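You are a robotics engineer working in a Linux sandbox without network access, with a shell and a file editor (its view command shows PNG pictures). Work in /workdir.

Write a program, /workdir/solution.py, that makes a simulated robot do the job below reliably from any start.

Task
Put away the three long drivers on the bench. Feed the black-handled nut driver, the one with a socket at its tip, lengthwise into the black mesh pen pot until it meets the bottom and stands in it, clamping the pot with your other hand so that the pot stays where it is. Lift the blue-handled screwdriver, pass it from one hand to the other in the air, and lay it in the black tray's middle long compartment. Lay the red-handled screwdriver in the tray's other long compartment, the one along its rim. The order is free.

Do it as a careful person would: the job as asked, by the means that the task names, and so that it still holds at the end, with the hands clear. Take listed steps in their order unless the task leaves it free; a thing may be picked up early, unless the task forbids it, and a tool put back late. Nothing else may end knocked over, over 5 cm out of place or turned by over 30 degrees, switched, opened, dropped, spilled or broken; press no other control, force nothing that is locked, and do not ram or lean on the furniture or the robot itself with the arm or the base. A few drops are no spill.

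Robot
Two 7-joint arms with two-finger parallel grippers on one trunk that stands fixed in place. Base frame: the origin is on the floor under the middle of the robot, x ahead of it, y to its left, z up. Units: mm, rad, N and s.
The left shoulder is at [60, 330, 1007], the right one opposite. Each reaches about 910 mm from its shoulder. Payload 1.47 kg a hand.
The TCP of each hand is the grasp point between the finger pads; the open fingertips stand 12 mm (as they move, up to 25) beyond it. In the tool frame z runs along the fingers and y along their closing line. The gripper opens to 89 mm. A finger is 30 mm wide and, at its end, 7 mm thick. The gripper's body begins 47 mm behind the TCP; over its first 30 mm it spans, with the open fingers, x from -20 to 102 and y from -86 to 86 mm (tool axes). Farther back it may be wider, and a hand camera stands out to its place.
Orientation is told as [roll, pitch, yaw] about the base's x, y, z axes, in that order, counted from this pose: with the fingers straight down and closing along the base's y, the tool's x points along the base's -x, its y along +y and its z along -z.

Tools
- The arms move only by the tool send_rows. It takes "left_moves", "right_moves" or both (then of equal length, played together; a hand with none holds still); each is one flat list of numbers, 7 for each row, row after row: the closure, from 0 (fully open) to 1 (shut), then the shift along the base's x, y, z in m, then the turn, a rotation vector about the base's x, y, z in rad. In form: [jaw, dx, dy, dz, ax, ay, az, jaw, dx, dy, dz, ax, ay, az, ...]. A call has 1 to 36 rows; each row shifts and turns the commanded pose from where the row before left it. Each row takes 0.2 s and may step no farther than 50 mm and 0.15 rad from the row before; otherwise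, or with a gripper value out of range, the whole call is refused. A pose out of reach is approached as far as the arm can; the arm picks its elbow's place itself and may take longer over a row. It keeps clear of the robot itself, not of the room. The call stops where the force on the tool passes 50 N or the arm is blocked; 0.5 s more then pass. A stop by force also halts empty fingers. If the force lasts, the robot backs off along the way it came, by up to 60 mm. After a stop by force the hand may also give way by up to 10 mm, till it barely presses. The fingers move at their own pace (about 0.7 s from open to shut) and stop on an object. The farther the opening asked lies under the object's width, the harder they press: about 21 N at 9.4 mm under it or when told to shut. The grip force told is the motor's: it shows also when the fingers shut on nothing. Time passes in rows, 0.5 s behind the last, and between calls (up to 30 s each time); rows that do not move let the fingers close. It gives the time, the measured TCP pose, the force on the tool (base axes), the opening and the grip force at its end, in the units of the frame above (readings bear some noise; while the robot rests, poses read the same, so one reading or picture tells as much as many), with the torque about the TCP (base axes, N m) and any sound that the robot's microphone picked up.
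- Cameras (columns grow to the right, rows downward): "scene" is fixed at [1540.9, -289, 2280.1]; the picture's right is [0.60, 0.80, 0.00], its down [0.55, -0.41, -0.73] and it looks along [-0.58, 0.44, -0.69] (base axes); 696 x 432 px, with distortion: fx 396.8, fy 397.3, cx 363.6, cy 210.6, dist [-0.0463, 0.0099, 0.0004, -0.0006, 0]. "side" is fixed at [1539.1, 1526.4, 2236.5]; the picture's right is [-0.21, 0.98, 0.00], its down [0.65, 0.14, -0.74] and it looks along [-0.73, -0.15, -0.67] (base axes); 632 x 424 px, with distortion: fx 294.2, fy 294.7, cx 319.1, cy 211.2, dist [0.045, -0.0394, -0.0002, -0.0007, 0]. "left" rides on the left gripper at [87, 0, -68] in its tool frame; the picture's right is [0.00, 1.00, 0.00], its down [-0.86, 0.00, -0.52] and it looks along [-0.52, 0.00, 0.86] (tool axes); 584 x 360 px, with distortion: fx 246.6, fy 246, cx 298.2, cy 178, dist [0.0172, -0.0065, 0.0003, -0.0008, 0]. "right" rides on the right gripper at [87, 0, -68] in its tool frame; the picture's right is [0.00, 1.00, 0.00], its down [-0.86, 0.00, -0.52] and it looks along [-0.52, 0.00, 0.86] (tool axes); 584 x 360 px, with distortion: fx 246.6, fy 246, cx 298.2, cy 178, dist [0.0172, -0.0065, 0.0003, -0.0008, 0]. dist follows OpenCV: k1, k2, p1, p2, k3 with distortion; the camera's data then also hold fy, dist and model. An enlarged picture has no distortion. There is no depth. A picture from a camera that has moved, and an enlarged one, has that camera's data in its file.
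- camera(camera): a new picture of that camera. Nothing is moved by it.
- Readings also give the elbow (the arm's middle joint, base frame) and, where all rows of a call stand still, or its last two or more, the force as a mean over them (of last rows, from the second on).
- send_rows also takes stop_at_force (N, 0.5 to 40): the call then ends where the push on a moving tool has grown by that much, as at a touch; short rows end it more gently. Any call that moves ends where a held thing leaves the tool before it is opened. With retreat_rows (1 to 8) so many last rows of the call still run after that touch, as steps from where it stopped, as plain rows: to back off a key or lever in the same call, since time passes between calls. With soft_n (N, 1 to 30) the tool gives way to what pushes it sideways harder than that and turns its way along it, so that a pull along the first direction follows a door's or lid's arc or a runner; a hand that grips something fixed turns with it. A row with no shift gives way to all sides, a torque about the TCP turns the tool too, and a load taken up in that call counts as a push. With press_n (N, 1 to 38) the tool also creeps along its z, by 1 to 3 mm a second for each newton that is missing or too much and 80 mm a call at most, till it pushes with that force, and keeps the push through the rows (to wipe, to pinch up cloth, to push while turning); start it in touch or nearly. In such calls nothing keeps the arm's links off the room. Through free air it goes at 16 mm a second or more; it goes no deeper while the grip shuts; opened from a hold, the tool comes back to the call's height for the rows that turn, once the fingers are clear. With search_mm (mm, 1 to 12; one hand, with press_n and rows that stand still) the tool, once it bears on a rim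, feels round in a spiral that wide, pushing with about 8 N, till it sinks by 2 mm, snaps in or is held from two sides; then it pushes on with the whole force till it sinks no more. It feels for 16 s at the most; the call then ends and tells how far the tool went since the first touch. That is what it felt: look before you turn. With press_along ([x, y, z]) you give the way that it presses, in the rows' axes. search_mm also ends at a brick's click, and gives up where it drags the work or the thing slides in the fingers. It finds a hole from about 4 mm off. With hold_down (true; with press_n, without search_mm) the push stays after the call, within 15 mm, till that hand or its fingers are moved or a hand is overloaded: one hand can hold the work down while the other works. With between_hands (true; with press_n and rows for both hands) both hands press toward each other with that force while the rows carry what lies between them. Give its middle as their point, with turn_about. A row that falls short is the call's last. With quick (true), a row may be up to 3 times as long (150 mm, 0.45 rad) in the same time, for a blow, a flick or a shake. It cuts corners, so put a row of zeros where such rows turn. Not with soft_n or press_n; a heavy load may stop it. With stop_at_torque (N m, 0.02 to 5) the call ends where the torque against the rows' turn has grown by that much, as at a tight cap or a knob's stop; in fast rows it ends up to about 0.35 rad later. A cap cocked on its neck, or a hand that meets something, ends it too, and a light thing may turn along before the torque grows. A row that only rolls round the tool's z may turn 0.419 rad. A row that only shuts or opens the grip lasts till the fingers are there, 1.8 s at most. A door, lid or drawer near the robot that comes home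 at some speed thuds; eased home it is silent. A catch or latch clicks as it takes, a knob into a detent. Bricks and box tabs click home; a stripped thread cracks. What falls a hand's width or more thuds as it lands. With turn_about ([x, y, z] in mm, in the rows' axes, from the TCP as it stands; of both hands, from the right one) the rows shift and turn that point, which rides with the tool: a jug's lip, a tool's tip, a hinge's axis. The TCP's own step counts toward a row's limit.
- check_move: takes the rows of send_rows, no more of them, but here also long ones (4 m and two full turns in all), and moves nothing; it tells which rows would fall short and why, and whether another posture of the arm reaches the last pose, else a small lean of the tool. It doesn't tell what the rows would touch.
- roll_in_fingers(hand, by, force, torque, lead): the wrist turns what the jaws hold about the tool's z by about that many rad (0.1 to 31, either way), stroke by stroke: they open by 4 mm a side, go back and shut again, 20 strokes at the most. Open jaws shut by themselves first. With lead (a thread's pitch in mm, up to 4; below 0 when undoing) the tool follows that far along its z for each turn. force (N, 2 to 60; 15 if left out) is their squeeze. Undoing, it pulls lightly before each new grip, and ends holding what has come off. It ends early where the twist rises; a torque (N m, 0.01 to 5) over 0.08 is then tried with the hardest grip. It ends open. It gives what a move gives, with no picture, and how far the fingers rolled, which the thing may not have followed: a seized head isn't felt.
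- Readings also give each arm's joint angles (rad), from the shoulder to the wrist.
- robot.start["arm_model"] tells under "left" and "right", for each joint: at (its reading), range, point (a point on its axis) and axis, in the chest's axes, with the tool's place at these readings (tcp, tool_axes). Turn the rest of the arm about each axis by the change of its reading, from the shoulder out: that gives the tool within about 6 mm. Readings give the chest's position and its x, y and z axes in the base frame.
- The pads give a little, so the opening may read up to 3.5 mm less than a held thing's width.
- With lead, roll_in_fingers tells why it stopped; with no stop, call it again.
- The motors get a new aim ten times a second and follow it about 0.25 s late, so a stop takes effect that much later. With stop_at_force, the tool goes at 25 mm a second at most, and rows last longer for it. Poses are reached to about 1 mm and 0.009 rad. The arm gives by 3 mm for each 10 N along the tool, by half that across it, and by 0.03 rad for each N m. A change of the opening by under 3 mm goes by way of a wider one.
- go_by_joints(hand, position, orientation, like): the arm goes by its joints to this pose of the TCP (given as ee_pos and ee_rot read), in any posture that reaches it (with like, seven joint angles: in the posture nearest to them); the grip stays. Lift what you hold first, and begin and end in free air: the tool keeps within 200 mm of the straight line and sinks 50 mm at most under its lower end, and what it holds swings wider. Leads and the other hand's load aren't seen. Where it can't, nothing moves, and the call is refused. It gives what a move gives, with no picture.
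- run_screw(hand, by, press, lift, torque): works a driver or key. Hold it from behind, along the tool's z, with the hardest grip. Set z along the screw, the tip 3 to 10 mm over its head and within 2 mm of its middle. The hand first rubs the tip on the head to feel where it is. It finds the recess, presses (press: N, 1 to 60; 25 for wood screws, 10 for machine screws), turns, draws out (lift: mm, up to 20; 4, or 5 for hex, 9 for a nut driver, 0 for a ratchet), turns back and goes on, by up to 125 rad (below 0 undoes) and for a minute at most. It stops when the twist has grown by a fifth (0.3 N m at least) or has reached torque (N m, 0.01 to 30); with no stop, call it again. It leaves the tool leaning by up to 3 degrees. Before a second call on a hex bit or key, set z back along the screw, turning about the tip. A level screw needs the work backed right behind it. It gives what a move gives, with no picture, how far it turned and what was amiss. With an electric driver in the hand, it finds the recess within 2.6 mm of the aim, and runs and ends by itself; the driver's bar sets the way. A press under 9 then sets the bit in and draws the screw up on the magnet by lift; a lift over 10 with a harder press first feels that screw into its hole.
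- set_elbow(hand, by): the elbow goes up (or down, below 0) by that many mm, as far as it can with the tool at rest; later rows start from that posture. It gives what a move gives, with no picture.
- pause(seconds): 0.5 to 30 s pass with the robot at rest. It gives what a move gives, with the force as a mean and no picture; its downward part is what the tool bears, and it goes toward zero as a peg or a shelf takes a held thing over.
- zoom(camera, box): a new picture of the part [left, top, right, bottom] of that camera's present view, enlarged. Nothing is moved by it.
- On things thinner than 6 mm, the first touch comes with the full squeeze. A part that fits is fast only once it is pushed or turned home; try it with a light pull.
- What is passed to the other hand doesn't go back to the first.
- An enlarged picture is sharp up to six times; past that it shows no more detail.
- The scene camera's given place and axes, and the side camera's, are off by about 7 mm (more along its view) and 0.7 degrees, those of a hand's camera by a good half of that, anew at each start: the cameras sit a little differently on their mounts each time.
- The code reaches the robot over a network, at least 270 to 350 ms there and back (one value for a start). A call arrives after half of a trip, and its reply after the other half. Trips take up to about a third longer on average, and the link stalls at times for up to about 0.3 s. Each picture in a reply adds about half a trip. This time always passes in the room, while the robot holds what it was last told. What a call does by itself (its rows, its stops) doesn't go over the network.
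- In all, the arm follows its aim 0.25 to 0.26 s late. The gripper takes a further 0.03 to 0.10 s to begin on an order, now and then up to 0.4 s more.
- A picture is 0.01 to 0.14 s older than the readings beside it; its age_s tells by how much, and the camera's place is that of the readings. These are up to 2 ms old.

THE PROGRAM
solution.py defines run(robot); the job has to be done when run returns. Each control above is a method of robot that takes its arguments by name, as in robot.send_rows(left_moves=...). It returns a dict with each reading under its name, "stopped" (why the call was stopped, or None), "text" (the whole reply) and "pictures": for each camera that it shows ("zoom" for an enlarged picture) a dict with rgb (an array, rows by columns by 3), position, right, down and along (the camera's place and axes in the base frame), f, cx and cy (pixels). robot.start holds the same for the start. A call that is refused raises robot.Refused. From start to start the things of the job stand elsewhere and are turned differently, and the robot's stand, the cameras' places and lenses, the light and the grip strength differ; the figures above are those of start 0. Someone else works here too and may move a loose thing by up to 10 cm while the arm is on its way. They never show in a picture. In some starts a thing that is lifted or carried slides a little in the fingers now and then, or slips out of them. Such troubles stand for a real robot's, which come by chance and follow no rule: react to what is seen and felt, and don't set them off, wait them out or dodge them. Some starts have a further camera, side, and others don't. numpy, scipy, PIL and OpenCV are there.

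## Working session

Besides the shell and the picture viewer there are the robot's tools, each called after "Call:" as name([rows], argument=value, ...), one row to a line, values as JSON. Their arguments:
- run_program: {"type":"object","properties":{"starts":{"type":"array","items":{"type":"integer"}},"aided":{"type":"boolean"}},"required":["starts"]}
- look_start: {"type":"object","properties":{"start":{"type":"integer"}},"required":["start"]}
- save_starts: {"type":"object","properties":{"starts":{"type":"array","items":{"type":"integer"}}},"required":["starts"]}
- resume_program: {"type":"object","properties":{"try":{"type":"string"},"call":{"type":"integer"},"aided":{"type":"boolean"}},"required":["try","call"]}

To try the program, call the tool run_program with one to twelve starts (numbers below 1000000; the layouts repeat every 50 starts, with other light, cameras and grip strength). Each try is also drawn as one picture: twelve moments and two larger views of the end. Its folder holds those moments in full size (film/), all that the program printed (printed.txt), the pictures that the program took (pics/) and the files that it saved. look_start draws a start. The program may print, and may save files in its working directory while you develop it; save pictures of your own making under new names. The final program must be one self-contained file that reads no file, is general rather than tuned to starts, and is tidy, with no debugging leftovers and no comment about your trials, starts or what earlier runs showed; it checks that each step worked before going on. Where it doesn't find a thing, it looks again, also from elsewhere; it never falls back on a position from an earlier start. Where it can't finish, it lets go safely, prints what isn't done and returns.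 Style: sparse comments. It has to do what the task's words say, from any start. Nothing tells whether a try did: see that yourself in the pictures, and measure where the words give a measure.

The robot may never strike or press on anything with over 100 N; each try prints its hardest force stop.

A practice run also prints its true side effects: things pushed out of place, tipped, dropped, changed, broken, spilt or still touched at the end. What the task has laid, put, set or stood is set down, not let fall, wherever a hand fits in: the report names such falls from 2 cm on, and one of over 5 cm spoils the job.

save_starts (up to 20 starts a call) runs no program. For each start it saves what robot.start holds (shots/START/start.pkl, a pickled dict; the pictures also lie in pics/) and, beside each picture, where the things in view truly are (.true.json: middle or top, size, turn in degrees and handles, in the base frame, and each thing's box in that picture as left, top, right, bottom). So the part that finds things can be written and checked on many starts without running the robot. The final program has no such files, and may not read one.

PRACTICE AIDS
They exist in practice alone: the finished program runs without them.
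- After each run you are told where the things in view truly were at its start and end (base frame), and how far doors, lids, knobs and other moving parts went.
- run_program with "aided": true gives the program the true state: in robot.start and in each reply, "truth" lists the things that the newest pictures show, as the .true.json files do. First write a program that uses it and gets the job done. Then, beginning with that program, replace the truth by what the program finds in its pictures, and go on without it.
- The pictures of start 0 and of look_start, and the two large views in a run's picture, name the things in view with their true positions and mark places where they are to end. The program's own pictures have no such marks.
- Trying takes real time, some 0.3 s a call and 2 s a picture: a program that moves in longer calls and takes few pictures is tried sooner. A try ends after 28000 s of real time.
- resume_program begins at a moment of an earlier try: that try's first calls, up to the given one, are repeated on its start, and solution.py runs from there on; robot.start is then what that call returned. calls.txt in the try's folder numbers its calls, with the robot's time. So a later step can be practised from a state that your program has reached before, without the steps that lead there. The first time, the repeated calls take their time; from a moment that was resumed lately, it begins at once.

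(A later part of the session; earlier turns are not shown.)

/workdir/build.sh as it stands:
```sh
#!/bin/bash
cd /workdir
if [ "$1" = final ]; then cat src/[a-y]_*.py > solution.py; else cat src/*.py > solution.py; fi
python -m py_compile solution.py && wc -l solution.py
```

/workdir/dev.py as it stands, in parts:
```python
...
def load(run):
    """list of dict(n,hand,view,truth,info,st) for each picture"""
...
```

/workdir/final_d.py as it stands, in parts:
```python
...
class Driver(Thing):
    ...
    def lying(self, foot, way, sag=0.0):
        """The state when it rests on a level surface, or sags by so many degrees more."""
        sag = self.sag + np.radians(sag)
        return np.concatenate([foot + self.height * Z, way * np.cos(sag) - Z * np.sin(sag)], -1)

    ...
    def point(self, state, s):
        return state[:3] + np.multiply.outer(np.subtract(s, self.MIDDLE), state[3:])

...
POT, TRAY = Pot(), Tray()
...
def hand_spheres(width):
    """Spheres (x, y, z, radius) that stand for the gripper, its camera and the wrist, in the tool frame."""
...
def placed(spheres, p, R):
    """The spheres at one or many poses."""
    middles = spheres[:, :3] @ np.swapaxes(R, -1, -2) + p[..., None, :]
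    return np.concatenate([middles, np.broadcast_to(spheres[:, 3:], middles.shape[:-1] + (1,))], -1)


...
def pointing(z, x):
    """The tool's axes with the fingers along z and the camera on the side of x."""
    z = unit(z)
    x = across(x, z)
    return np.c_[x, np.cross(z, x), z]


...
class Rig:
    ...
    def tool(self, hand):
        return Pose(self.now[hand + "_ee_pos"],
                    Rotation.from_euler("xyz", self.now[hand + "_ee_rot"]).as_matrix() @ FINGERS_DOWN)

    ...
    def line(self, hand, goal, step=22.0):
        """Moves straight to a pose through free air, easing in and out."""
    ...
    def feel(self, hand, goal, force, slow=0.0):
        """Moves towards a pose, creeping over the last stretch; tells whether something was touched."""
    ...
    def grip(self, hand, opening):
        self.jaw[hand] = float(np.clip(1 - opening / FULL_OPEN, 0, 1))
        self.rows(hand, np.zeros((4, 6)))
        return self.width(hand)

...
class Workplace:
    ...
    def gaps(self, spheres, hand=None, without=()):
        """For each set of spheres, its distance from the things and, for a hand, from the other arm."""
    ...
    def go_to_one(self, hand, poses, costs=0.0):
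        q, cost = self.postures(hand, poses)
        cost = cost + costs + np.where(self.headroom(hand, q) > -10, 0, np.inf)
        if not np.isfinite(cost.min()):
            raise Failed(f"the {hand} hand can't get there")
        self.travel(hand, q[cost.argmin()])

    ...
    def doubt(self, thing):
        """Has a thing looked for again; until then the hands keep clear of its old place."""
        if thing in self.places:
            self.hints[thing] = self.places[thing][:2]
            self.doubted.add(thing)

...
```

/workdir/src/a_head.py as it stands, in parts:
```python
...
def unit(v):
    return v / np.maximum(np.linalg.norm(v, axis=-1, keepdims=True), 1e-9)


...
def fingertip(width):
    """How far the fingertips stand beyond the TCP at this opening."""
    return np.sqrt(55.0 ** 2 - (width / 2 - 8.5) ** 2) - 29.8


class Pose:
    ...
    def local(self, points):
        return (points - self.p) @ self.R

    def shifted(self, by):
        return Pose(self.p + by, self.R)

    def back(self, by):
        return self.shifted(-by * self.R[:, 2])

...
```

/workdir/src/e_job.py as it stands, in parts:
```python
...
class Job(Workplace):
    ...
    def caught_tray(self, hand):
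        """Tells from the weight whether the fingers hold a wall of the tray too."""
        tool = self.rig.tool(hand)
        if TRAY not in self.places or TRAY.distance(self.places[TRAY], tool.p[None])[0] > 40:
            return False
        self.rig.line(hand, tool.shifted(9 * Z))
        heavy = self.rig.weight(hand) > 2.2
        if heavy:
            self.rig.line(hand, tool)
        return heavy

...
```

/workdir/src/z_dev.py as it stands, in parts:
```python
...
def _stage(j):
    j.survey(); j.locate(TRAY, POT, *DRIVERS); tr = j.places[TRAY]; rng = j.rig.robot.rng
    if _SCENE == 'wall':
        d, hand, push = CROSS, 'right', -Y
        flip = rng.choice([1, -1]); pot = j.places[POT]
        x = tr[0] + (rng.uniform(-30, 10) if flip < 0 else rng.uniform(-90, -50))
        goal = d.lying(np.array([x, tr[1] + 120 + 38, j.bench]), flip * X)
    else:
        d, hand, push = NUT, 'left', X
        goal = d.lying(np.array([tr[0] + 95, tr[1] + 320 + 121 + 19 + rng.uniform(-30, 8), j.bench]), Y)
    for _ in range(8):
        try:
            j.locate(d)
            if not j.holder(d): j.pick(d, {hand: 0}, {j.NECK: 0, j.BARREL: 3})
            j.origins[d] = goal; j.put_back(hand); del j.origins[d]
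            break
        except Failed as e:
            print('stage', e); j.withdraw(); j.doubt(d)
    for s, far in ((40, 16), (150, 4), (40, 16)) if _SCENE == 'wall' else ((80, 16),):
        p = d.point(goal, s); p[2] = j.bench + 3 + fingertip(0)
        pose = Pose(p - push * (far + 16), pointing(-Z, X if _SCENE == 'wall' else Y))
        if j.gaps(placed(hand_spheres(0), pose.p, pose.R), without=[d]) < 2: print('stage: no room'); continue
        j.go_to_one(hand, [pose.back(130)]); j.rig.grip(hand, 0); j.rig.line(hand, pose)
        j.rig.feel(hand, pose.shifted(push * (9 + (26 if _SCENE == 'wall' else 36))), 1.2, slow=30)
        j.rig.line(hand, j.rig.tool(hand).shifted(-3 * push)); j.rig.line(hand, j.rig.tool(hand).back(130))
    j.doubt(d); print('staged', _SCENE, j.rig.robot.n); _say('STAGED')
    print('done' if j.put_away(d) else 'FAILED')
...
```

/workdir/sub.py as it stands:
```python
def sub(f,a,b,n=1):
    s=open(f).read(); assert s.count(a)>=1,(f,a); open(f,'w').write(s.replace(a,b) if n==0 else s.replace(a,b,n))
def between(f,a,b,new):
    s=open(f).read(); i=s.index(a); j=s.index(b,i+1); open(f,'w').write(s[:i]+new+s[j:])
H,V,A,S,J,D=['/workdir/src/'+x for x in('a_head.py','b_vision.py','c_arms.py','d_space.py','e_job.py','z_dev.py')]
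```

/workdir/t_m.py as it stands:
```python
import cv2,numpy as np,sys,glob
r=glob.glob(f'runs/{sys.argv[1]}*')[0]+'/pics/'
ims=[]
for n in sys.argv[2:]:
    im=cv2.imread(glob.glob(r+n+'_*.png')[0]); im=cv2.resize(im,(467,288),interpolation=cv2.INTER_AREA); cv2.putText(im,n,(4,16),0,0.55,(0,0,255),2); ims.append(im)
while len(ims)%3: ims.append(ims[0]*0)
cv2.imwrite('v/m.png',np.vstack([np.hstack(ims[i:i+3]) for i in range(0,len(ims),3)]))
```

View /workdir/v/m.png

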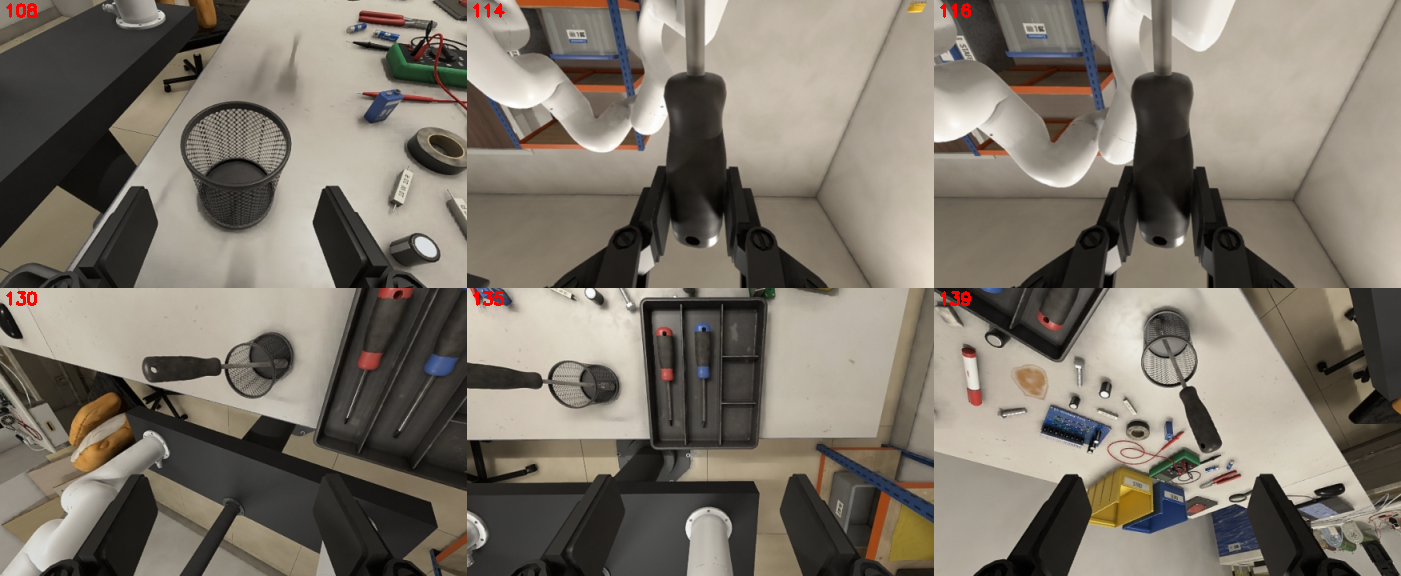

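```bash
cd /workdir && python - <<'E'
from sub import *
sub(J,'''        self.rig.line(hand, tool.shifted(9 * Z))
''','''        tray = TRAY.pose(self.places[TRAY])
        spot = tray.local(tool.p)[:2]
        from_under_rim = 9 * tray.R[:, :2] @ unit(spot - np.clip(spot, -TRAY.HALF, TRAY.HALF))
        self.rig.line(hand, tool.shifted(9 * Z + from_under_rim))
''')
between(D,"    for s, far in ((40, 16)","    j.doubt(d); print('staged'",'''    wall = tr[1] + 120
    for s, a, b in ((160, 66, 27), (60, 76, 38), (160, 50, 24)) if _SCENE == 'wall' else ((70, -34, 6),):
        p = d.point(goal, s); p[2] = j.bench + 1.5 + fingertip(0)
        pose, end = (Pose([p[0], wall + v, p[2]] if _SCENE == 'wall' else p + v * X, pointing(-Z, X if _SCENE == 'wall' else Y)) for v in (a, b))
        if j.gaps(placed(hand_spheres(0), pose.p, pose.R), without=[d]) < 2: print('stage: no room'); continue
        j.go_to_one(hand, [pose.back(130)]); j.rig.grip(hand, 0); j.rig.line(hand, pose.back(45)); j.rig.feel(hand, pose, 3)
        j.rig.feel(hand, end, 1.5, slow=30)
        j.rig.line(hand, j.rig.tool(hand).shifted(-3 * push)); j.rig.line(hand, j.rig.tool(hand).back(130))
''')
E
./build.sh
```

```text
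1744 solution.py
```

Call:
run_program(starts=[3,4,5,2], aided=true)

```text
start 3: the program ran to its end; ended at 156 s after 68 calls; force stops 0; side effects: none; picture: runs/041_start3/film.png
truly, at the start (base frame, mm): pen pot middle [528.0, -32.0, 799.0], turned 29.0 degrees; nut driver middle [580.0, 220.0, 765.0], turned 90.0 degrees; instrument stand middle [74.0, 2170.0, 1025.0], turned 0.0 degrees; flat screwdriver middle [401.0, 423.0, 765.0], turned -81.0 degrees; tool tray top [500.0, -316.0, 754.0], turned 0.0 degrees; cross screwdriver middle [400.0, -69.0, 765.0], turned -106.0 degrees; tool tray top [500.0, -243.0, 754.0], turned 0.0 degrees; tool tray middle [500.0, -320.0, 767.0], turned 0.0 degrees; bolt middle [650.0, -240.0, 759.0], turned 96.0 degrees; wide capacitor middle [680.0, -290.0, 763.0], turned -10.0 degrees; bolt middle [665.0, -165.0, 759.0], turned 25.0 degrees; tall capacitor middle [658.0, -110.0, 765.0], turned -90.0 degrees; worn eraser middle [699.0, -350.0, 755.0], turned 40.0 degrees; spare rectifier board middle [700.0, -428.0, 770.0], turned 12.0 degrees
truly, at the end (base frame, mm): pen pot middle [528.0, -32.0, 799.0], turned 29.0 degrees; nut driver middle [580.0, 220.0, 765.0], turned 90.0 degrees; instrument stand middle [74.0, 2170.0, 1025.0], turned 0.0 degrees; flat screwdriver middle [401.0, 423.0, 765.0], turned -81.0 degrees; tool tray top [500.0, -316.0, 754.0], turned 0.0 degrees; cross screwdriver middle [498.0, -242.0, 769.0], turned -179.0 degrees; tool tray top [500.0, -243.0, 754.0], turned 0.0 degrees; tool tray middle [500.0, -320.0, 767.0], turned 0.0 degrees; bolt middle [650.0, -240.0, 759.0], turned 96.0 degrees; aa battery middle [661.0, 384.0, 757.0], turned 40.0 degrees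; wide capacitor middle [680.0, -290.0, 763.0], turned -10.0 degrees; spare rectifier board middle [700.0, -428.0, 770.0], turned 12.0 degrees; worn eraser middle [699.0, -350.0, 755.0], turned 40.0 degrees; bolt middle [665.0, -165.0, 759.0], turned 25.0 degrees
staged wall 42
done

start 4: the program ran to its end; ended at 209 s after 84 calls; force stops 0; side effects: none; picture: runs/041_start4/film.png
truly, at the start (base frame, mm): pen pot middle [521.0, -28.0, 799.0], turned 71.0 degrees; nut driver middle [580.0, 220.0, 765.0], turned 90.0 degrees; instrument stand middle [74.0, 2170.0, 1025.0], turned 0.0 degrees; flat screwdriver middle [445.0, 360.0, 765.0], turned -155.0 degrees; tool tray top [500.0, -316.0, 754.0], turned 0.0 degrees; cross screwdriver middle [398.0, 99.0, 765.0], turned 81.0 degrees; tool tray top [500.0, -243.0, 754.0], turned 0.0 degrees; tool tray middle [500.0, -320.0, 767.0], turned 0.0 degrees; bolt middle [650.0, -240.0, 759.0], turned 96.0 degrees; wide capacitor middle [680.0, -290.0, 763.0], turned -10.0 degrees; bolt middle [665.0, -165.0, 759.0], turned 25.0 degrees; tall capacitor middle [658.0, -110.0, 765.0], turned -90.0 degrees; block battery middle [660.0, 75.0, 774.0], turned 30.0 degrees; worn eraser middle [699.0, -350.0, 755.0], turned 40.0 degrees; spare rectifier board middle [700.0, -428.0, 770.0], turned 12.0 degrees
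truly, at the end (base frame, mm): pen pot middle [521.0, -28.0, 799.0], turned 71.0 degrees; nut driver middle [580.0, 220.0, 765.0], turned 90.0 degrees; instrument stand middle [74.0, 2170.0, 1025.0], turned 0.0 degrees; flat screwdriver middle [445.0, 360.0, 765.0], turned -155.0 degrees; tool tray top [500.0, -316.0, 754.0], turned 0.0 degrees; cross screwdriver middle [501.0, -240.0, 762.0], turned -179.0 degrees; tool tray top [500.0, -243.0, 754.0], turned 0.0 degrees; tool tray middle [500.0, -320.0, 767.0], turned 0.0 degrees; bolt middle [650.0, -240.0, 759.0], turned 96.0 degrees; aa battery middle [661.0, 384.0, 757.0], turned 40.0 degrees; wide capacitor middle [680.0, -290.0, 763.0], turned -10.0 degrees; spare rectifier board middle [700.0, -428.0, 770.0], turned 12.0 degrees; worn eraser middle [699.0, -350.0, 755.0], turned 40.0 degrees; bolt middle [665.0, -165.0, 759.0], turned 25.0 degrees
truly, parts that move: green multimeter dial turns from -90 (shut) to 90 (open) degrees: -90 at the start, -90 to -90 on the way, -90 at the end
stage the red screwdriver has slipped out of the right hand
staged wall 56
done

start 5: the program ran to its end; ended at 166 s after 69 calls; force stops 0; side effects: none; picture: runs/041_start5/film.png
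truly, at the start (base frame, mm): pen pot middle [559.0, -18.0, 799.0], turned 6.0 degrees; nut driver middle [580.0, 220.0, 765.0], turned 90.0 degrees; instrument stand middle [74.0, 2170.0, 1025.0], turned 0.0 degrees; flat screwdriver middle [500.0, 220.0, 765.0], turned 90.0 degrees; tool tray top [500.0, -316.0, 754.0], turned 0.0 degrees; cross screwdriver middle [402.0, 18.0, 765.0], turned -75.0 degrees; tool tray top [500.0, -243.0, 754.0], turned 0.0 degrees; tool tray middle [500.0, -320.0, 767.0], turned 0.0 degrees; block battery middle [660.0, 75.0, 774.0], turned 30.0 degrees; red test prod middle [692.0, 129.0, 756.0], turned 9.0 degrees; 10 ohm cement resistor middle [670.0, -40.0, 755.0], turned 65.0 degrees; black test prod middle [692.0, 300.0, 756.0], turned -5.0 degrees; insulating tape middle [725.0, 25.0, 759.0], turned 0.0 degrees; bolt middle [650.0, -240.0, 759.0], turned 96.0 degrees; green multimeter dial middle [775.0, 228.0, 787.0], turned to -90.0 degrees (shut -90.0, open 90.0); aa battery middle [661.0, 384.0, 757.0], turned 40.0 degrees
truly, at the end (base frame, mm): pen pot middle [559.0, -18.0, 799.0], turned 6.0 degrees; nut driver middle [580.0, 220.0, 765.0], turned 90.0 degrees; instrument stand middle [74.0, 2170.0, 1025.0], turned 0.0 degrees; flat screwdriver middle [500.0, 220.0, 765.0], turned 90.0 degrees; tool tray top [500.0, -316.0, 754.0], turned 0.0 degrees; cross screwdriver middle [499.0, -241.0, 769.0], turned 0.0 degrees; tool tray top [500.0, -243.0, 754.0], turned 0.0 degrees; tool tray middle [500.0, -320.0, 767.0], turned 0.0 degrees; bolt middle [650.0, -240.0, 759.0], turned 96.0 degrees; aa battery middle [661.0, 384.0, 757.0], turned 40.0 degrees; wide capacitor middle [680.0, -290.0, 763.0], turned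 -10.0 degrees; spare rectifier board middle [700.0, -428.0, 770.0], turned 12.0 degrees; worn eraser middle [699.0, -350.0, 755.0], turned 40.0 degrees; bolt middle [665.0, -165.0, 759.0], turned 25.0 degrees
truly, parts that move: green multimeter dial turns from -90 (shut) to 90 (open) degrees: -90 at the start, -90 to -90 on the way, -90 at the end
staged wall 41
done

start 2: the program ran to its end; ended at 209 s after 89 calls; force stops 0; side effects: none; picture: runs/041_start2/film.png
truly, at the start (base frame, mm): pen pot middle [555.0, -4.0, 799.0], turned 170.0 degrees; nut driver middle [563.0, 199.0, 765.0], turned -91.0 degrees; instrument stand middle [124.0, 2170.0, 1025.0], turned 0.0 degrees; flat screwdriver middle [547.0, 448.0, 765.0], turned 109.0 degrees; tool tray top [550.0, -316.0, 754.0], turned 0.0 degrees; cross screwdriver middle [480.0, 100.0, 765.0], turned 90.0 degrees; tool tray top [550.0, -243.0, 754.0], turned 0.0 degrees; tool tray middle [550.0, -320.0, 767.0], turned 0.0 degrees; bolt middle [700.0, -240.0, 759.0], turned 96.0 degrees
truly, at the end (base frame, mm): pen pot middle [555.0, -4.0, 799.0], turned 170.0 degrees; nut driver middle [563.0, 199.0, 765.0], turned -91.0 degrees; instrument stand middle [124.0, 2170.0, 1025.0], turned 0.0 degrees; flat screwdriver middle [547.0, 448.0, 765.0], turned 109.0 degrees; tool tray top [550.0, -316.0, 754.0], turned 0.0 degrees; cross screwdriver middle [548.0, -239.0, 769.0], turned 179.0 degrees; tool tray top [550.0, -243.0, 754.0], turned 0.0 degrees; tool tray middle [550.0, -320.0, 767.0], turned 0.0 degrees; bolt middle [700.0, -240.0, 759.0], turned 96.0 degrees; wide capacitor middle [730.0, -290.0, 763.0], turned -10.0 degrees; worn eraser middle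 [749.0, -350.0, 755.0], turned 40.0 degrees; spare rectifier board middle [750.0, -428.0, 770.0], turned 12.0 degrees; bolt middle [715.0, -165.0, 759.0], turned 25.0 degrees; tall capacitor middle [708.0, -110.0, 765.0], turned -90.0 degrees; sponge middle [760.0, -530.0, 766.0]; slim capacitor middle [785.0, -140.0, 762.0], turned -50.0 degrees
truly, parts that move: green multimeter dial turns from -90 (shut) to 90 (open) degrees: -90 at the start, -90 to -90 on the way, -90 at the end
staged wall 42
Setback: the red screwdriver has slipped out of the right hand.
done
```

```bash
cd /workdir && for s in 3 4 5 2; do echo == $s; sed -n '/STAGED/,$p' runs/041_start$s/trace.txt | grep -E "plan_pick|identify.*True" | cut -c1-150 | sed 's/(red.*->//' | head -2; done; tail -32 runs/041_start4/trace.txt | cut -c1-150 | grep -vE "refresh|camera"; grep -B22 STAGED runs/041_start3/trace.txt | grep send | cut -c1-120
```

```text
== 3
= identify True [ 468.97 -141.49  763.98   -0.9    -0.44   -0.06] cpu0.2
= plan_pick [right,[89.00,-1,12,[ 0.  0. -1.],40.67],[ 0.34  0.07  0.1   2.11 -
== 4
= identify True [ 422.12 -151.04  763.95    0.94   -0.34   -0.06] cpu0.2
= plan_pick [right,[89.00,-1,0,[ 0.  0. -1.],32.67],[ 0.28 -0.01  0.08  2.22  0
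== 5
= identify True [ 429.42 -167.    763.21    0.99    0.09   -0.06] cpu0.2
= plan_pick [right,[89.00,1,0,[ 0.  0. -1.],32.67],[0.29 0.04 0.09 2.17 0.02 0.
== 2
= identify True [ 503.74 -143.55  763.22    0.92   -0.39   -0.06] cpu0.2
= plan_pick [right,[89.00,-1,0,[ 0.  0. -1.],40.67],[ 0.22  0.24  0.11  1.92  0
= follow(red screwdriver,[View,View]) -> 0.41 [ 423.03 -151.89  764.1     0.94   -0.34   -0.05] cpu0.1
  65 send right t170 [ 458.6 -163.1  778.4] w 88.8 32.8 F [-0.2, 0.6, 0.4] g 0.0 q [ 0.3  0.2  0.1  2.4  0.   0.6 -2.4] 
  66 send right t172 [ 458.7 -163.2  778.6] w 88.8 27.2 F [0.7, 0.5, 0.7] g 27.6 q [ 0.3  0.2  0.1  2.4  0.   0.6 -2.4] 
  67 send right t174 [ 458.7 -154.8  787.3] w 88.8 27.2 F [-0.2, -0.3, 0.1] g 27.4 q [ 0.3  0.2  0.1  2.3  0.   0.6 -2.4] 
  68 send right t176 [ 458.7 -154.9  787.2] w 88.8 27.2 F [-0.5, -1.0, -0.3] g 27.9 q [ 0.3  0.2  0.1  2.3  0.   0.6 -2.4] 
  69 send right t178 [ 459.4 -154.   837. ] w 88.8 27.2 F [-0.6, 0.6, -0.8] g 28.4 q [ 0.3  0.1  0.1  2.3  0.   0.8 -2.4] 
  70 send right t180 [ 535.9 -141.6  837.9] w 88.8 26.5 F [0.4, 0.2, -0.7] g 27.7 q [ 0.3  0.3  0.1  2.  -0.   0.8 -2.8] 
  71 send right t183 [ 535.1 -141.6  916.8] w 88.8 26.5 F [-0.1, 0.6, -0.6] g 27.3 q [ 0.3  0.2  0.1  1.9 -0.   1.  -2.8] 
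= check_load(right,[View]) -> 1.87 [36.97 -0.   16.03 -1.   -0.   -0.  ] cpu0.1
> lay(right)
= plan_lay(right) -> [[-1,0,0,0],[ 0.15 -0.01  0.05  2.24 -0.02  0.86  0.21]]  cpu0.1
  73 go_b right t188 [ 510.2 -242.1  911.6] w 88.8 26.4 F [-0.2, 0.3, -0.1] g 28.3 q [ 0.3 -0.  -0.1  2.2 -0.   0.9  0.2] 
= check_load(right,[View]) -> 1.39 [36.09 -0.   15.63 -1.   -0.   -0.01] cpu0.1
= plan_lay(right,[-1]) -> [[-1,0,0,0],[ 0.15 -0.01  0.05  2.24 -0.02  0.85  0.21]]  cpu0.1
  75 send right t191 [ 511.1 -240.8  831.1] w 88.8 26.4 F [-0.2, 0.1, -0.5] g 28.1 q [ 0.3  0.1 -0.1  2.3 -0.   0.6  0.2] 
= check_load(right,[View]) -> 0.58 [36.2  -0.   15.41 -1.    0.   -0.  ] cpu0.1
  77 send right t193 [ 511.5 -242.5  826.3] w 88.8 26.4 F [0.6, 0.3, -1.2] g 27.5 q [ 0.3  0.2 -0.1  2.3  0.   0.6  0.2] 
  78 send right t197 [ 512.4 -241.3  782.8] w 88.8 26.4 F [0.1, 0.2, -0.1] g 27.6 q [ 0.3  0.3 -0.1  2.3  0.   0.5  0.2] stopped in row 14 (right hand
  79 send right t199 [ 512.4 -241.3  782.8] w 88.8 31.6 F [-0.1, -0.5, -0.8] g 0.0 q [ 0.3  0.3 -0.1  2.3  0.   0.5  0.2] 
  80 send right t202 [ 503.8 -242.3  912.1] w 88.8 31.6 F [-0.1, -0.1, -0.1] g 0.1 q [ 0.3 -0.  -0.1  2.3 -0.   0.9  0.2] 
  81 send right t204 [ 503.8 -242.3  911.9] w 88.8 88.5 F [0.3, 0.2, 0.4] g 0.1 q [ 0.3 -0.  -0.1  2.3 -0.   0.9  0.2] 
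> inspect(tray,red screwdriver)
  82 send right t206 [ 503.8 -242.3  911.9] w 88.8 88.5 F [-0.4, 0.1, 0.3] g 0.0 q [ 0.3 -0.  -0.1  2.3 -0.   0.9  0.2] 
  83 go_b right t208 [ 436.4 -319.1 1115. ] w 88.8 88.5 F [-0.7, -0.6, -0.1] g 0.0 q [ 0.  -0.6  0.   2.2 -0.   1.2  0. ] 
= follow(tray,[View]) -> 0.64 [ 498.87 -319.52  750.13    0.  ] cpu0.0
= follow(red screwdriver,[View],0.27) -> 4.89 [ 550.17 -236.79  767.95   -1.      0.01   -0.06] cpu0.0
= in_place(red screwdriver) -> True  cpu0.0
  21 send right t54 [ 435.4 -161.4  908. ] w 88.8 41.5 F [-0.2, -0.1, -0.5] g 0.1 q [ 0.3 -0.2  0.1  2.4 -0.   0.8  0.4]
  23 send right t57 [ 364.8 -134.2  906.4] w 88.8 0.2 F [-0.4, -0.2, 0.1] g 15.3 q [ 0.4 -0.3  0.2  2.5  0.1  0.9  0.5] 
  24 send right t60 [ 365.3 -133.5  820.2] w 88.8 0.2 F [-0.4, 0.2, -0.6] g 15.0 q [ 0.4 -0.1  0.2  2.6  0.   0.6  0.5] 
  25 send right t63 [ 365.3 -133.5  776.3] w 88.8 0.2 F [-0.3, 0.1, -0.1] g 14.6 q [ 0.4  0.1  0.2  2.6 -0.   0.5  0.6] 
  26 send right t68 [ 365.6 -172.6  775.6] w 88.8 0.2 F [0.7, -0.4, 0.6] g 15.1 q [0.3 0.  0.2 2.7 0.  0.4 0.5] 
  27 send right t70 [ 366.  -170.3  775.9] w 88.8 0.2 F [-0.5, -0.7, -1.2] g 15.1 q [0.3 0.  0.2 2.7 0.  0.4 0.5] 
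  28 send right t73 [ 365.8 -170.1  906. ] w 88.8 0.2 F [-0.1, 0.2, -0.2] g 14.7 q [ 0.4 -0.3  0.1  2.6  0.   0.9  0.5] 
  30 send right t78 [ 465.  -124.3  905.7] w 88.8 0.2 F [-0.6, 0.4, -0.7] g 13.8 q [0.3 0.  0.1 2.2 0.  0.9 0.5] 
  31 send right t80 [ 464.8 -123.7  821.3] w 88.8 0.2 F [-0.1, 0.5, 0.2] g 14.0 q [ 0.4  0.2  0.1  2.3 -0.   0.7  0.5] 
  32 send right t82 [ 465.7 -123.5  796.6] w 88.8 0.2 F [-0.1, -0.4, 0.1] g 15.3 q [ 0.4  0.2  0.1  2.3 -0.   0.6  0.5] 
  33 send right t84 [ 464.7 -132.7  792.8] w 88.8 0.2 F [-0.9, 1.1, 0.2] g 15.0 q [ 0.3  0.2  0.1  2.3 -0.   0.6  0.5] s
  34 send right t86 [ 464.3 -129.6  792.7] w 88.8 0.2 F [-0.7, 0.1, 0.7] g 14.2 q [ 0.3  0.2  0.1  2.3 -0.   0.6  0.5] 
  35 send right t89 [ 464.8 -129.3  922.2] w 88.8 0.2 F [0.9, -0.6, 0.2] g 14.8 q [ 0.3 -0.   0.1  2.2  0.   1.   0.5] 
  37 send right t92 [ 364.9 -149.9  905.9] w 88.8 0.2 F [-0.7, -0.8, -0.5] g 15.1 q [ 0.4 -0.3  0.2  2.5  0.1  0.9  0.5]
  38 send right t95 [ 365.2 -149.8  820.7] w 88.8 0.2 F [-1.0, 1.1, -0.6] g 15.1 q [ 0.4 -0.1  0.2  2.6  0.   0.6  0.5] 
  39 send right t98 [ 365.2 -149.8  775.9] w 88.8 0.2 F [0.1, -0.3, -0.5] g 15.0 q [ 0.3  0.   0.2  2.7 -0.   0.4  0.5] 
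  40 send right t103 [ 365.3 -176.3  775.6] w 88.8 0.2 F [0.1, 0.3, 0.4] g 14.6 q [ 0.3 -0.   0.2  2.7  0.   0.4  0.5] 
  41 send right t105 [ 364.7 -173.7  775.5] w 88.8 0.2 F [0.4, 0.0, 0.0] g 14.9 q [ 0.3 -0.   0.2  2.7  0.   0.4  0.5] 
  42 send right t108 [ 365.2 -173.   906.5] w 88.8 0.2 F [-0.7, -0.8, 0.3] g 15.2 q [ 0.3 -0.4  0.1  2.6  0.1  0.9  0.4]
```

```bash
cd /workdir && python - <<'E'
from sub import *
sub(D,"goal = d.lying(np.array([x, tr[1] + 120 + 38, j.bench]), flip * X)","goal = d.lying(np.array([x, tr[1] + 120 + 45, j.bench]), unit(flip * X - 0.24 * Y))")
sub(D,"((160, 66, 27), (60, 76, 38), (160, 50, 24))","((55, 86, 37),)")
E
./build.sh
```

```text
1744 solution.py
```

Call:
run_program(starts=[3,4,5,2], aided=true)

```text
start 3: the program ran to its end; ended at 124 s after 56 calls; force stops 0; side effects: none; picture: runs/042_start3/film.png
truly, at the start (base frame, mm): pen pot middle [528.0, -32.0, 799.0], turned 29.0 degrees; nut driver middle [580.0, 220.0, 765.0], turned 90.0 degrees; instrument stand middle [74.0, 2170.0, 1025.0], turned 0.0 degrees; flat screwdriver middle [401.0, 423.0, 765.0], turned -81.0 degrees; tool tray top [500.0, -316.0, 754.0], turned 0.0 degrees; cross screwdriver middle [400.0, -69.0, 765.0], turned -106.0 degrees; tool tray top [500.0, -243.0, 754.0], turned 0.0 degrees; tool tray middle [500.0, -320.0, 767.0], turned 0.0 degrees; bolt middle [650.0, -240.0, 759.0], turned 96.0 degrees; wide capacitor middle [680.0, -290.0, 763.0], turned -10.0 degrees; bolt middle [665.0, -165.0, 759.0], turned 25.0 degrees; tall capacitor middle [658.0, -110.0, 765.0], turned -90.0 degrees; worn eraser middle [699.0, -350.0, 755.0], turned 40.0 degrees; spare rectifier board middle [700.0, -428.0,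 770.0], turned 12.0 degrees
truly, at the end (base frame, mm): pen pot middle [528.0, -32.0, 799.0], turned 29.0 degrees; nut driver middle [580.0, 220.0, 765.0], turned 90.0 degrees; instrument stand middle [74.0, 2170.0, 1025.0], turned 0.0 degrees; flat screwdriver middle [401.0, 423.0, 765.0], turned -81.0 degrees; tool tray top [500.0, -318.0, 754.0], turned 0.0 degrees; cross screwdriver middle [499.0, -242.0, 769.0], turned -179.0 degrees; tool tray top [500.0, -245.0, 754.0], turned 0.0 degrees; tool tray middle [500.0, -321.0, 767.0], turned 0.0 degrees; bolt middle [651.0, -240.0, 759.0], turned 96.0 degrees; aa battery middle [661.0, 384.0, 757.0], turned 40.0 degrees; wide capacitor middle [680.0, -290.0, 763.0], turned -10.0 degrees; spare rectifier board middle [700.0, -428.0, 770.0], turned 12.0 degrees; worn eraser middle [699.0, -350.0, 755.0], turned 40.0 degrees; bolt middle [665.0, -165.0, 759.0], turned 25.0 degrees
staged wall 28
done

start 4: the program ran to its end; ended at 181 s after 80 calls; force stops 0; side effects: none; picture: runs/042_start4/film.png
truly, at the start (base frame, mm): pen pot middle [521.0, -28.0, 799.0], turned 71.0 degrees; nut driver middle [580.0, 220.0, 765.0], turned 90.0 degrees; instrument stand middle [74.0, 2170.0, 1025.0], turned 0.0 degrees; flat screwdriver middle [445.0, 360.0, 765.0], turned -155.0 degrees; tool tray top [500.0, -316.0, 754.0], turned 0.0 degrees; cross screwdriver middle [398.0, 99.0, 765.0], turned 81.0 degrees; tool tray top [500.0, -243.0, 754.0], turned 0.0 degrees; tool tray middle [500.0, -320.0, 767.0], turned 0.0 degrees; bolt middle [650.0, -240.0, 759.0], turned 96.0 degrees; wide capacitor middle [680.0, -290.0, 763.0], turned -10.0 degrees; bolt middle [665.0, -165.0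, 759.0], turned 25.0 degrees; tall capacitor middle [658.0, -110.0, 765.0], turned -90.0 degrees; block battery middle [660.0, 75.0, 774.0], turned 30.0 degrees; worn eraser middle [699.0, -350.0, 755.0], turned 40.0 degrees; spare rectifier board middle [700.0, -428.0, 770.0], turned 12.0 degrees
truly, at the end (base frame, mm): pen pot middle [521.0, -28.0, 799.0], turned 71.0 degrees; nut driver middle [580.0, 220.0, 765.0], turned 90.0 degrees; instrument stand middle [74.0, 2170.0, 1025.0], turned 0.0 degrees; flat screwdriver middle [445.0, 360.0, 765.0], turned -155.0 degrees; tool tray top [500.0, -316.0, 754.0], turned 0.0 degrees; cross screwdriver middle [496.0, -240.0, 769.0], turned -1.0 degrees; tool tray top [500.0, -243.0, 754.0], turned 0.0 degrees; tool tray middle [500.0, -320.0, 767.0], turned 0.0 degrees; bolt middle [651.0, -240.0, 759.0], turned 96.0 degrees; aa battery middle [661.0, 384.0, 757.0], turned 40.0 degrees; wide capacitor middle [680.0, -290.0, 763.0], turned -10.0 degrees; spare rectifier board middle [700.0, -428.0, 770.0], turned 12.0 degrees; worn eraser middle [699.0, -350.0, 755.0], turned 40.0 degrees; bolt middle [665.0, -165.0, 759.0], turned 25.0 degrees
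truly, parts that move: green multimeter dial turns from -90 (shut) to 90 (open) degrees: -90 at the start, -90 to -90 on the way, -90 at the end
staged wall 34
Setback: the red screwdriver is not where it was.
done

start 5: the program ran to its end; ended at 261 s after 124 calls; force stops 0; side effects: none; picture: runs/042_start5/film.png
truly, at the start (base frame, mm): pen pot middle [559.0, -18.0, 799.0], turned 6.0 degrees; nut driver middle [580.0, 220.0, 765.0], turned 90.0 degrees; instrument stand middle [74.0, 2170.0, 1025.0], turned 0.0 degrees; flat screwdriver middle [500.0, 220.0, 765.0], turned 90.0 degrees; tool tray top [500.0, -316.0, 754.0], turned 0.0 degrees; cross screwdriver middle [402.0, 18.0, 765.0], turned -75.0 degrees; tool tray top [500.0, -243.0, 754.0], turned 0.0 degrees; tool tray middle [500.0, -320.0, 767.0], turned 0.0 degrees; block battery middle [660.0, 75.0, 774.0], turned 30.0 degrees; red test prod middle [692.0, 129.0, 756.0], turned 9.0 degrees; 10 ohm cement resistor middle [670.0, -40.0, 755.0], turned 65.0 degrees; black test prod middle [692.0, 300.0, 756.0], turned -5.0 degrees; insulating tape middle [725.0, 25.0, 759.0], turned 0.0 degrees; bolt middle [650.0, -240.0, 759.0], turned 96.0 degrees; green multimeter dial middle [775.0, 228.0, 787.0], turned to -90.0 degrees (shut -90.0, open 90.0); aa battery middle [661.0, 384.0, 757.0], turned 40.0 degrees
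truly, at the end (base frame, mm): pen pot middle [560.0, -19.0, 799.0], turned 6.0 degrees; nut driver middle [580.0, 220.0, 765.0], turned 90.0 degrees; instrument stand middle [74.0, 2170.0, 1025.0], turned 0.0 degrees; flat screwdriver middle [498.0, 220.0, 765.0], turned 88.0 degrees; tool tray top [499.0, -317.0, 754.0], turned 0.0 degrees; cross screwdriver middle [504.0, -244.0, 769.0], turned -3.0 degrees; tool tray top [499.0, -244.0, 754.0], turned 0.0 degrees; tool tray middle [499.0, -321.0, 767.0], turned 0.0 degrees; bolt middle [650.0, -240.0, 759.0], turned 96.0 degrees; aa battery middle [661.0, 384.0, 757.0], turned 40.0 degrees; wide capacitor middle [680.0, -290.0, 763.0], turned -10.0 degrees; spare rectifier board middle [700.0, -428.0, 770.0], turned 12.0 degrees; worn eraser middle [699.0, -350.0, 755.0], turned 40.0 degrees; bolt middle [665.0, -165.0, 759.0], turned 25.0 degrees
truly, parts that move: green multimeter dial turns from -90 (shut) to 90 (open) degrees: -90 at the start, -90 to -90 on the way, -90 at the end
stage the red screwdriver has slipped out of the right hand
staged wall 49
Setback: the red screwdriver has slipped out of the right hand.
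Setback: the red screwdriver is not where it was.
Setback: the red screwdriver is not where it was.
Setback: the red screwdriver is not where it was.
done

start 2: the program ran to its end; ended at 141 s after 59 calls; force stops 0; side effects: none; picture: runs/042_start2/film.png
truly, at the start (base frame, mm): pen pot middle [555.0, -4.0, 799.0], turned 170.0 degrees; nut driver middle [563.0, 199.0, 765.0], turned -91.0 degrees; instrument stand middle [124.0, 2170.0, 1025.0], turned 0.0 degrees; flat screwdriver middle [547.0, 448.0, 765.0], turned 109.0 degrees; tool tray top [550.0, -316.0, 754.0], turned 0.0 degrees; cross screwdriver middle [480.0, 100.0, 765.0], turned 90.0 degrees; tool tray top [550.0, -243.0, 754.0], turned 0.0 degrees; tool tray middle [550.0, -320.0, 767.0], turned 0.0 degrees; bolt middle [700.0, -240.0, 759.0], turned 96.0 degrees
truly, at the end (base frame, mm): pen pot middle [555.0, -4.0, 799.0], turned 170.0 degrees; nut driver middle [563.0, 199.0, 765.0], turned -91.0 degrees; instrument stand middle [124.0, 2170.0, 1025.0], turned 0.0 degrees; flat screwdriver middle [547.0, 448.0, 765.0], turned 109.0 degrees; tool tray top [550.0, -316.0, 754.0], turned 0.0 degrees; cross screwdriver middle [550.0, -238.0, 769.0], turned 1.0 degrees; tool tray top [550.0, -243.0, 754.0], turned 0.0 degrees; tool tray middle [550.0, -320.0, 767.0], turned 0.0 degrees; bolt middle [700.0, -240.0, 759.0], turned 96.0 degrees; wide capacitor middle [730.0, -290.0, 763.0], turned -10.0 degrees; worn eraser middle [749.0, -350.0, 755.0], turned 40.0 degrees; spare rectifier board middle [750.0, -428.0, 770.0], turned 12.0 degrees; bolt middle [715.0, -165.0, 759.0], turned 25.0 degrees; tall capacitor middle [708.0, -110.0, 765.0],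 turned -90.0 degrees; sponge middle [760.0, -530.0, 766.0]; slim capacitor middle [785.0, -140.0, 762.0], turned -50.0 degrees
truly, parts that move: green multimeter dial turns from -90 (shut) to 90 (open) degrees: -90 at the start, -90 to -90 on the way, -90 at the end
staged wall 28
done
```

```bash
cd /workdir && for s in 3 4 5 2; do echo == $s; sed -n '/STAGED/,$p' runs/042_start$s/trace.txt | grep -E "plan_pick|identify.*True|^! (pick|lay|roll)|> roll" | sed 's/(red.*->//; s/(red.*) Lost/ Lost/' | cut -c1-90 | head -22; done; sed -n '/> roll_free/,/! plan_pick/p' runs/042_start[45]/trace.txt | grep send | cut -c1-100
```

```text
== 3
= identify True [ 472.69 -180.23  764.     -0.96    0.27   -0.06] cpu0.2
= plan_pick [right,[89.00,-1,0,[-0.03 -0.12 -0.99],32.67],[ 0.38 -0.08  0.13  2.3  -0.14  
== 4
= identify True [ 422.38 -178.46  764.09    0.94    0.33   -0.06] cpu1.8
= plan_pick [right,[89.00,1,0,[ 0.  0. -1.],32.67],[0.3  0.01 0.09 2.2  0.   0.99 0.05]]  
! pick Lost('the red screwdriver is not where it was')
= identify True [ 421.89 -176.22  763.94    0.94    0.33   -0.06] cpu0.2
= plan_pick [right,[89.00,1,0,[ 0.  0. -1.],32.67],[0.3  0.01 0.09 2.2  0.   0.99 0.05]]  
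== 5
= identify True [ 435.9  -181.66  763.2     0.97    0.25   -0.06] cpu0.2
= plan_pick [right,[124.00,1,0,[ 0.  0. -1.],23.00],[ 0.28  0.15  0.08  2.02 -0.01  1.02  
! lay(right) Slipped('the red screwdriver has slipped out of the right hand')
= identify True [ 471.   -229.52  767.26    0.99   -0.08   -0.06] cpu0.2
= plan_pick [right,[124.00,1,0,[ 0.  0. -1.],15.00],[0.15 0.2  0.04 1.95 0.01 1.05 0.26]] 
! pick Lost('the red screwdriver is not where it was')
= identify True [ 471.63 -228.79  767.24    0.99   -0.09   -0.06] cpu0.2
= plan_pick [right,[124.00,1,0,[ 0.  0. -1.],15.00],[0.15 0.2  0.04 1.95 0.01 1.05 0.27]] 
! pick Lost('the red screwdriver is not where it was')
= identify True [ 471.8  -228.87  767.24    0.99   -0.09   -0.06] cpu0.2
= plan_pick [right,[124.00,1,0,[ 0.  0. -1.],15.00],[0.15 0.2  0.04 1.95 0.01 1.05 0.27]] 
! pick Lost('the red screwdriver is not where it was')
= identify True [ 472.01 -228.46  767.26    0.99   -0.09   -0.06] cpu0.2
= plan_pick [right,[124.00,1,0,[ 0.  0. -1.],15.00],[0.15 0.2  0.04 1.95 0.01 1.05 0.27]] 
== 2
= identify True [ 500.36 -177.38  763.42    0.94    0.34   -0.06] cpu1.6
= plan_pick [right,[89.00,1,0,[ 0.  0. -1.],32.67],[ 0.27  0.24  0.07  1.91 -0.02  1.05  0
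```

```bash
cd /workdir && sed -n '/STAGED/,$p' runs/042_start5/trace.txt | grep -B7 -E "^! pick" | grep -E "send|^!" | cut -c1-100; echo; sed -n '/STAGED/,$p' runs/042_start4/trace.txt | grep -B7 -E "^! pick" | grep -E "send|^!" | cut -c1-100; python - <<'E'
import pickle
L=pickle.load(open('/workdir/runs/042_start5/log.pkl','rb'))
for n,(name,k,r,info) in enumerate(L):
    if info and name=='send_rows' and 'right_mean force' in r and len(k.get('right_moves',[]))==35: print(n,r['right_mean force'],r['right_width'],r['right_torque'])
print([k for k in L[20][2] if 'right' in k])
E
ls runs/042_start5/pics | grep "right.png" | cut -c1-3 | tr '\n' ' '
```

```text
  74 send right t167 [ 551.5 -236.5  911. ] w 88.8 14.7 F [0.3, -0.2, 0.2] g 0.0 q [0.1 0.2 0.1 2.  
  76 send right t170 [ 543.8 -236.5  830.6] w 88.8 14.7 F [-0.6, 0.5, 1.0] g 0.1 q [ 0.1  0.3  0.   
! follow(red screwdriver,[View,View]) Lost('the red screwdriver is not where it was')
! pick(red screwdriver,{'right': 0},{89.0: 0, 33.0: 1, 55.0: 2, 124.0: 5}) Lost('the red screwdriver
  83 send right t184 [ 551.8 -236.   910.9] w 88.8 14.7 F [-0.7, -0.5, 0.2] g 0.1 q [0.1 0.2 0.1 2. 
  85 send right t187 [ 543.4 -236.1  831. ] w 88.8 14.7 F [-0.3, 0.2, -0.2] g 0.0 q [0.1 0.3 0.1 2.1
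! follow(red screwdriver,[View,View]) Lost('the red screwdriver is not where it was')
! pick(red screwdriver,{'right': 0},{89.0: 0, 33.0: 1, 55.0: 2, 124.0: 5}) Lost('the red screwdriver
  92 send right t200 [ 551.5 -236.5  910.9] w 88.8 15.1 F [-0.5, 1.1, 0.4] g 0.1 q [0.1 0.2 0.1 2.  
  94 send right t203 [ 543.9 -236.3  830.7] w 88.8 15.1 F [0.5, -0.4, -0.1] g 0.1 q [ 0.1  0.3  0.1 
! follow(red screwdriver,[View,View]) Lost('the red screwdriver is not where it was')
! pick(red screwdriver,{'right': 0},{89.0: 0, 33.0: 1, 55.0: 2, 124.0: 5}) Lost('the red screwdriver

  46 send right t117 [ 457.  -166.6  778.8] w 88.8 32.8 F [0.6, 0.1, 0.2] g 0.1 q [ 0.3  0.2  0.1  2
  47 send right t118 [ 457.3 -166.5  778.3] w 88.8 27.5 F [0.8, 0.0, 0.5] g 27.5 q [ 0.3  0.2  0.1  
  48 send right t120 [ 458.  -157.4  786.6] w 88.8 27.5 F [0.0, -0.5, -2.7] g 27.8 q [ 0.3  0.2  0.1
  49 send right t122 [ 458.  -157.6  786.4] w 88.8 27.5 F [0.1, 0.1, -1.6] g 27.8 q [ 0.3  0.2  0.1 
  50 send right t123 [ 457.  -166.1  778.5] w 88.8 27.5 F [0.2, 0.5, -1.7] g 27.6 q [ 0.3  0.2  0.1 
  51 send right t125 [ 457.  -166.1  778.5] w 88.8 32.3 F [0.2, 0.2, -0.5] g 0.1 q [ 0.3  0.2  0.1  
! pick(red screwdriver,{'right': 0},{89.0: 0, 33.0: 1, 55.0: 2, 124.0: 5}) Lost('the red screwdriver
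61 [0.06, -0.03, -0.82] 5.6 [-0.01, -0.02, 0.02]
108 [0.15, 0.07, -0.78] 5.9 [-0.02, -0.02, 0.04]
['right_ee_pos', 'right_ee_rot', 'right_contact_force', 'right_torque', 'right_width', 'right_grip_force', 'right_joint angles', 'right_elbow', "right joints allow a turn about the tool's z of"]
000 005 010 013 018 021 040 042 049 070 074 076 086 088 094 098 100 105 109 111 116 119 121 126 130 132 141 143 146 155 
```

```bash
cd /workdir && python t_m.py 042_start5 094 098 100 116 130 132; sed -n '/STAGED/,$p' runs/042_start5/trace.txt | grep -E "follow" | sed -n 3,12p | cut -c1-120; grep -E "^  (48|49) " runs/042_start4/trace.txt | cut -c1-80;  python - <<'E'
import pickle
L=pickle.load(open('/workdir/runs/042_start4/log.pkl','rb'))
for n,(name,k,r,info) in enumerate(L):
    if info and name=='send_rows' and 'right_mean force' in r and len(k.get('right_moves',[]))==35: print(n,r['right_mean force'],r['right_width'],r['right_torque'])
E
```

```text
= follow(red screwdriver,[View,View]) -> 0.81 [ 431.77 -183.05  763.38    0.97    0.25   -0.06] cpu0.1
= follow(red screwdriver,[View]) -> 2.31 [ 468.73 -229.94  767.37    0.99   -0.08   -0.06] cpu0.0
! follow(red screwdriver,[View,View]) Lost('the red screwdriver is not where it was')
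= follow(red screwdriver,[View]) -> 3.05 [ 468.71 -229.6   767.36    0.99   -0.09   -0.06] cpu0.0
! follow(red screwdriver,[View,View]) Lost('the red screwdriver is not where it was')
= follow(red screwdriver,[View]) -> 3.22 [ 468.63 -229.02  767.34    0.99   -0.1    -0.06] cpu0.0
! follow(red screwdriver,[View,View]) Lost('the red screwdriver is not where it was')
= follow(red screwdriver,[View]) -> 3.07 [ 469.06 -228.76  767.34    0.99   -0.11   -0.06] cpu0.0
= follow(red screwdriver,[View,View]) -> 0.55 [ 468.79 -228.78  767.81    0.99   -0.1    -0.06] cpu0.4
= follow(tray,[View]) -> 1.23 [ 501.44 -320.65  750.06    0.01] cpu0.0
  48 send right t120 [ 458.  -157.4  786.6] w 88.8 27.5 F [0.0, -0.5, -2.7] g 27
  49 send right t122 [ 458.  -157.6  786.4] w 88.8 27.5 F [0.1, 0.1, -1.6] g 27.
49 [-0.11, 0.01, -2.31] 27.5 [0.05, -0.11, -0.02]
64 [-0.09, -0.19, -0.63] 27.8 [0.0, 0.01, 0.0]
```

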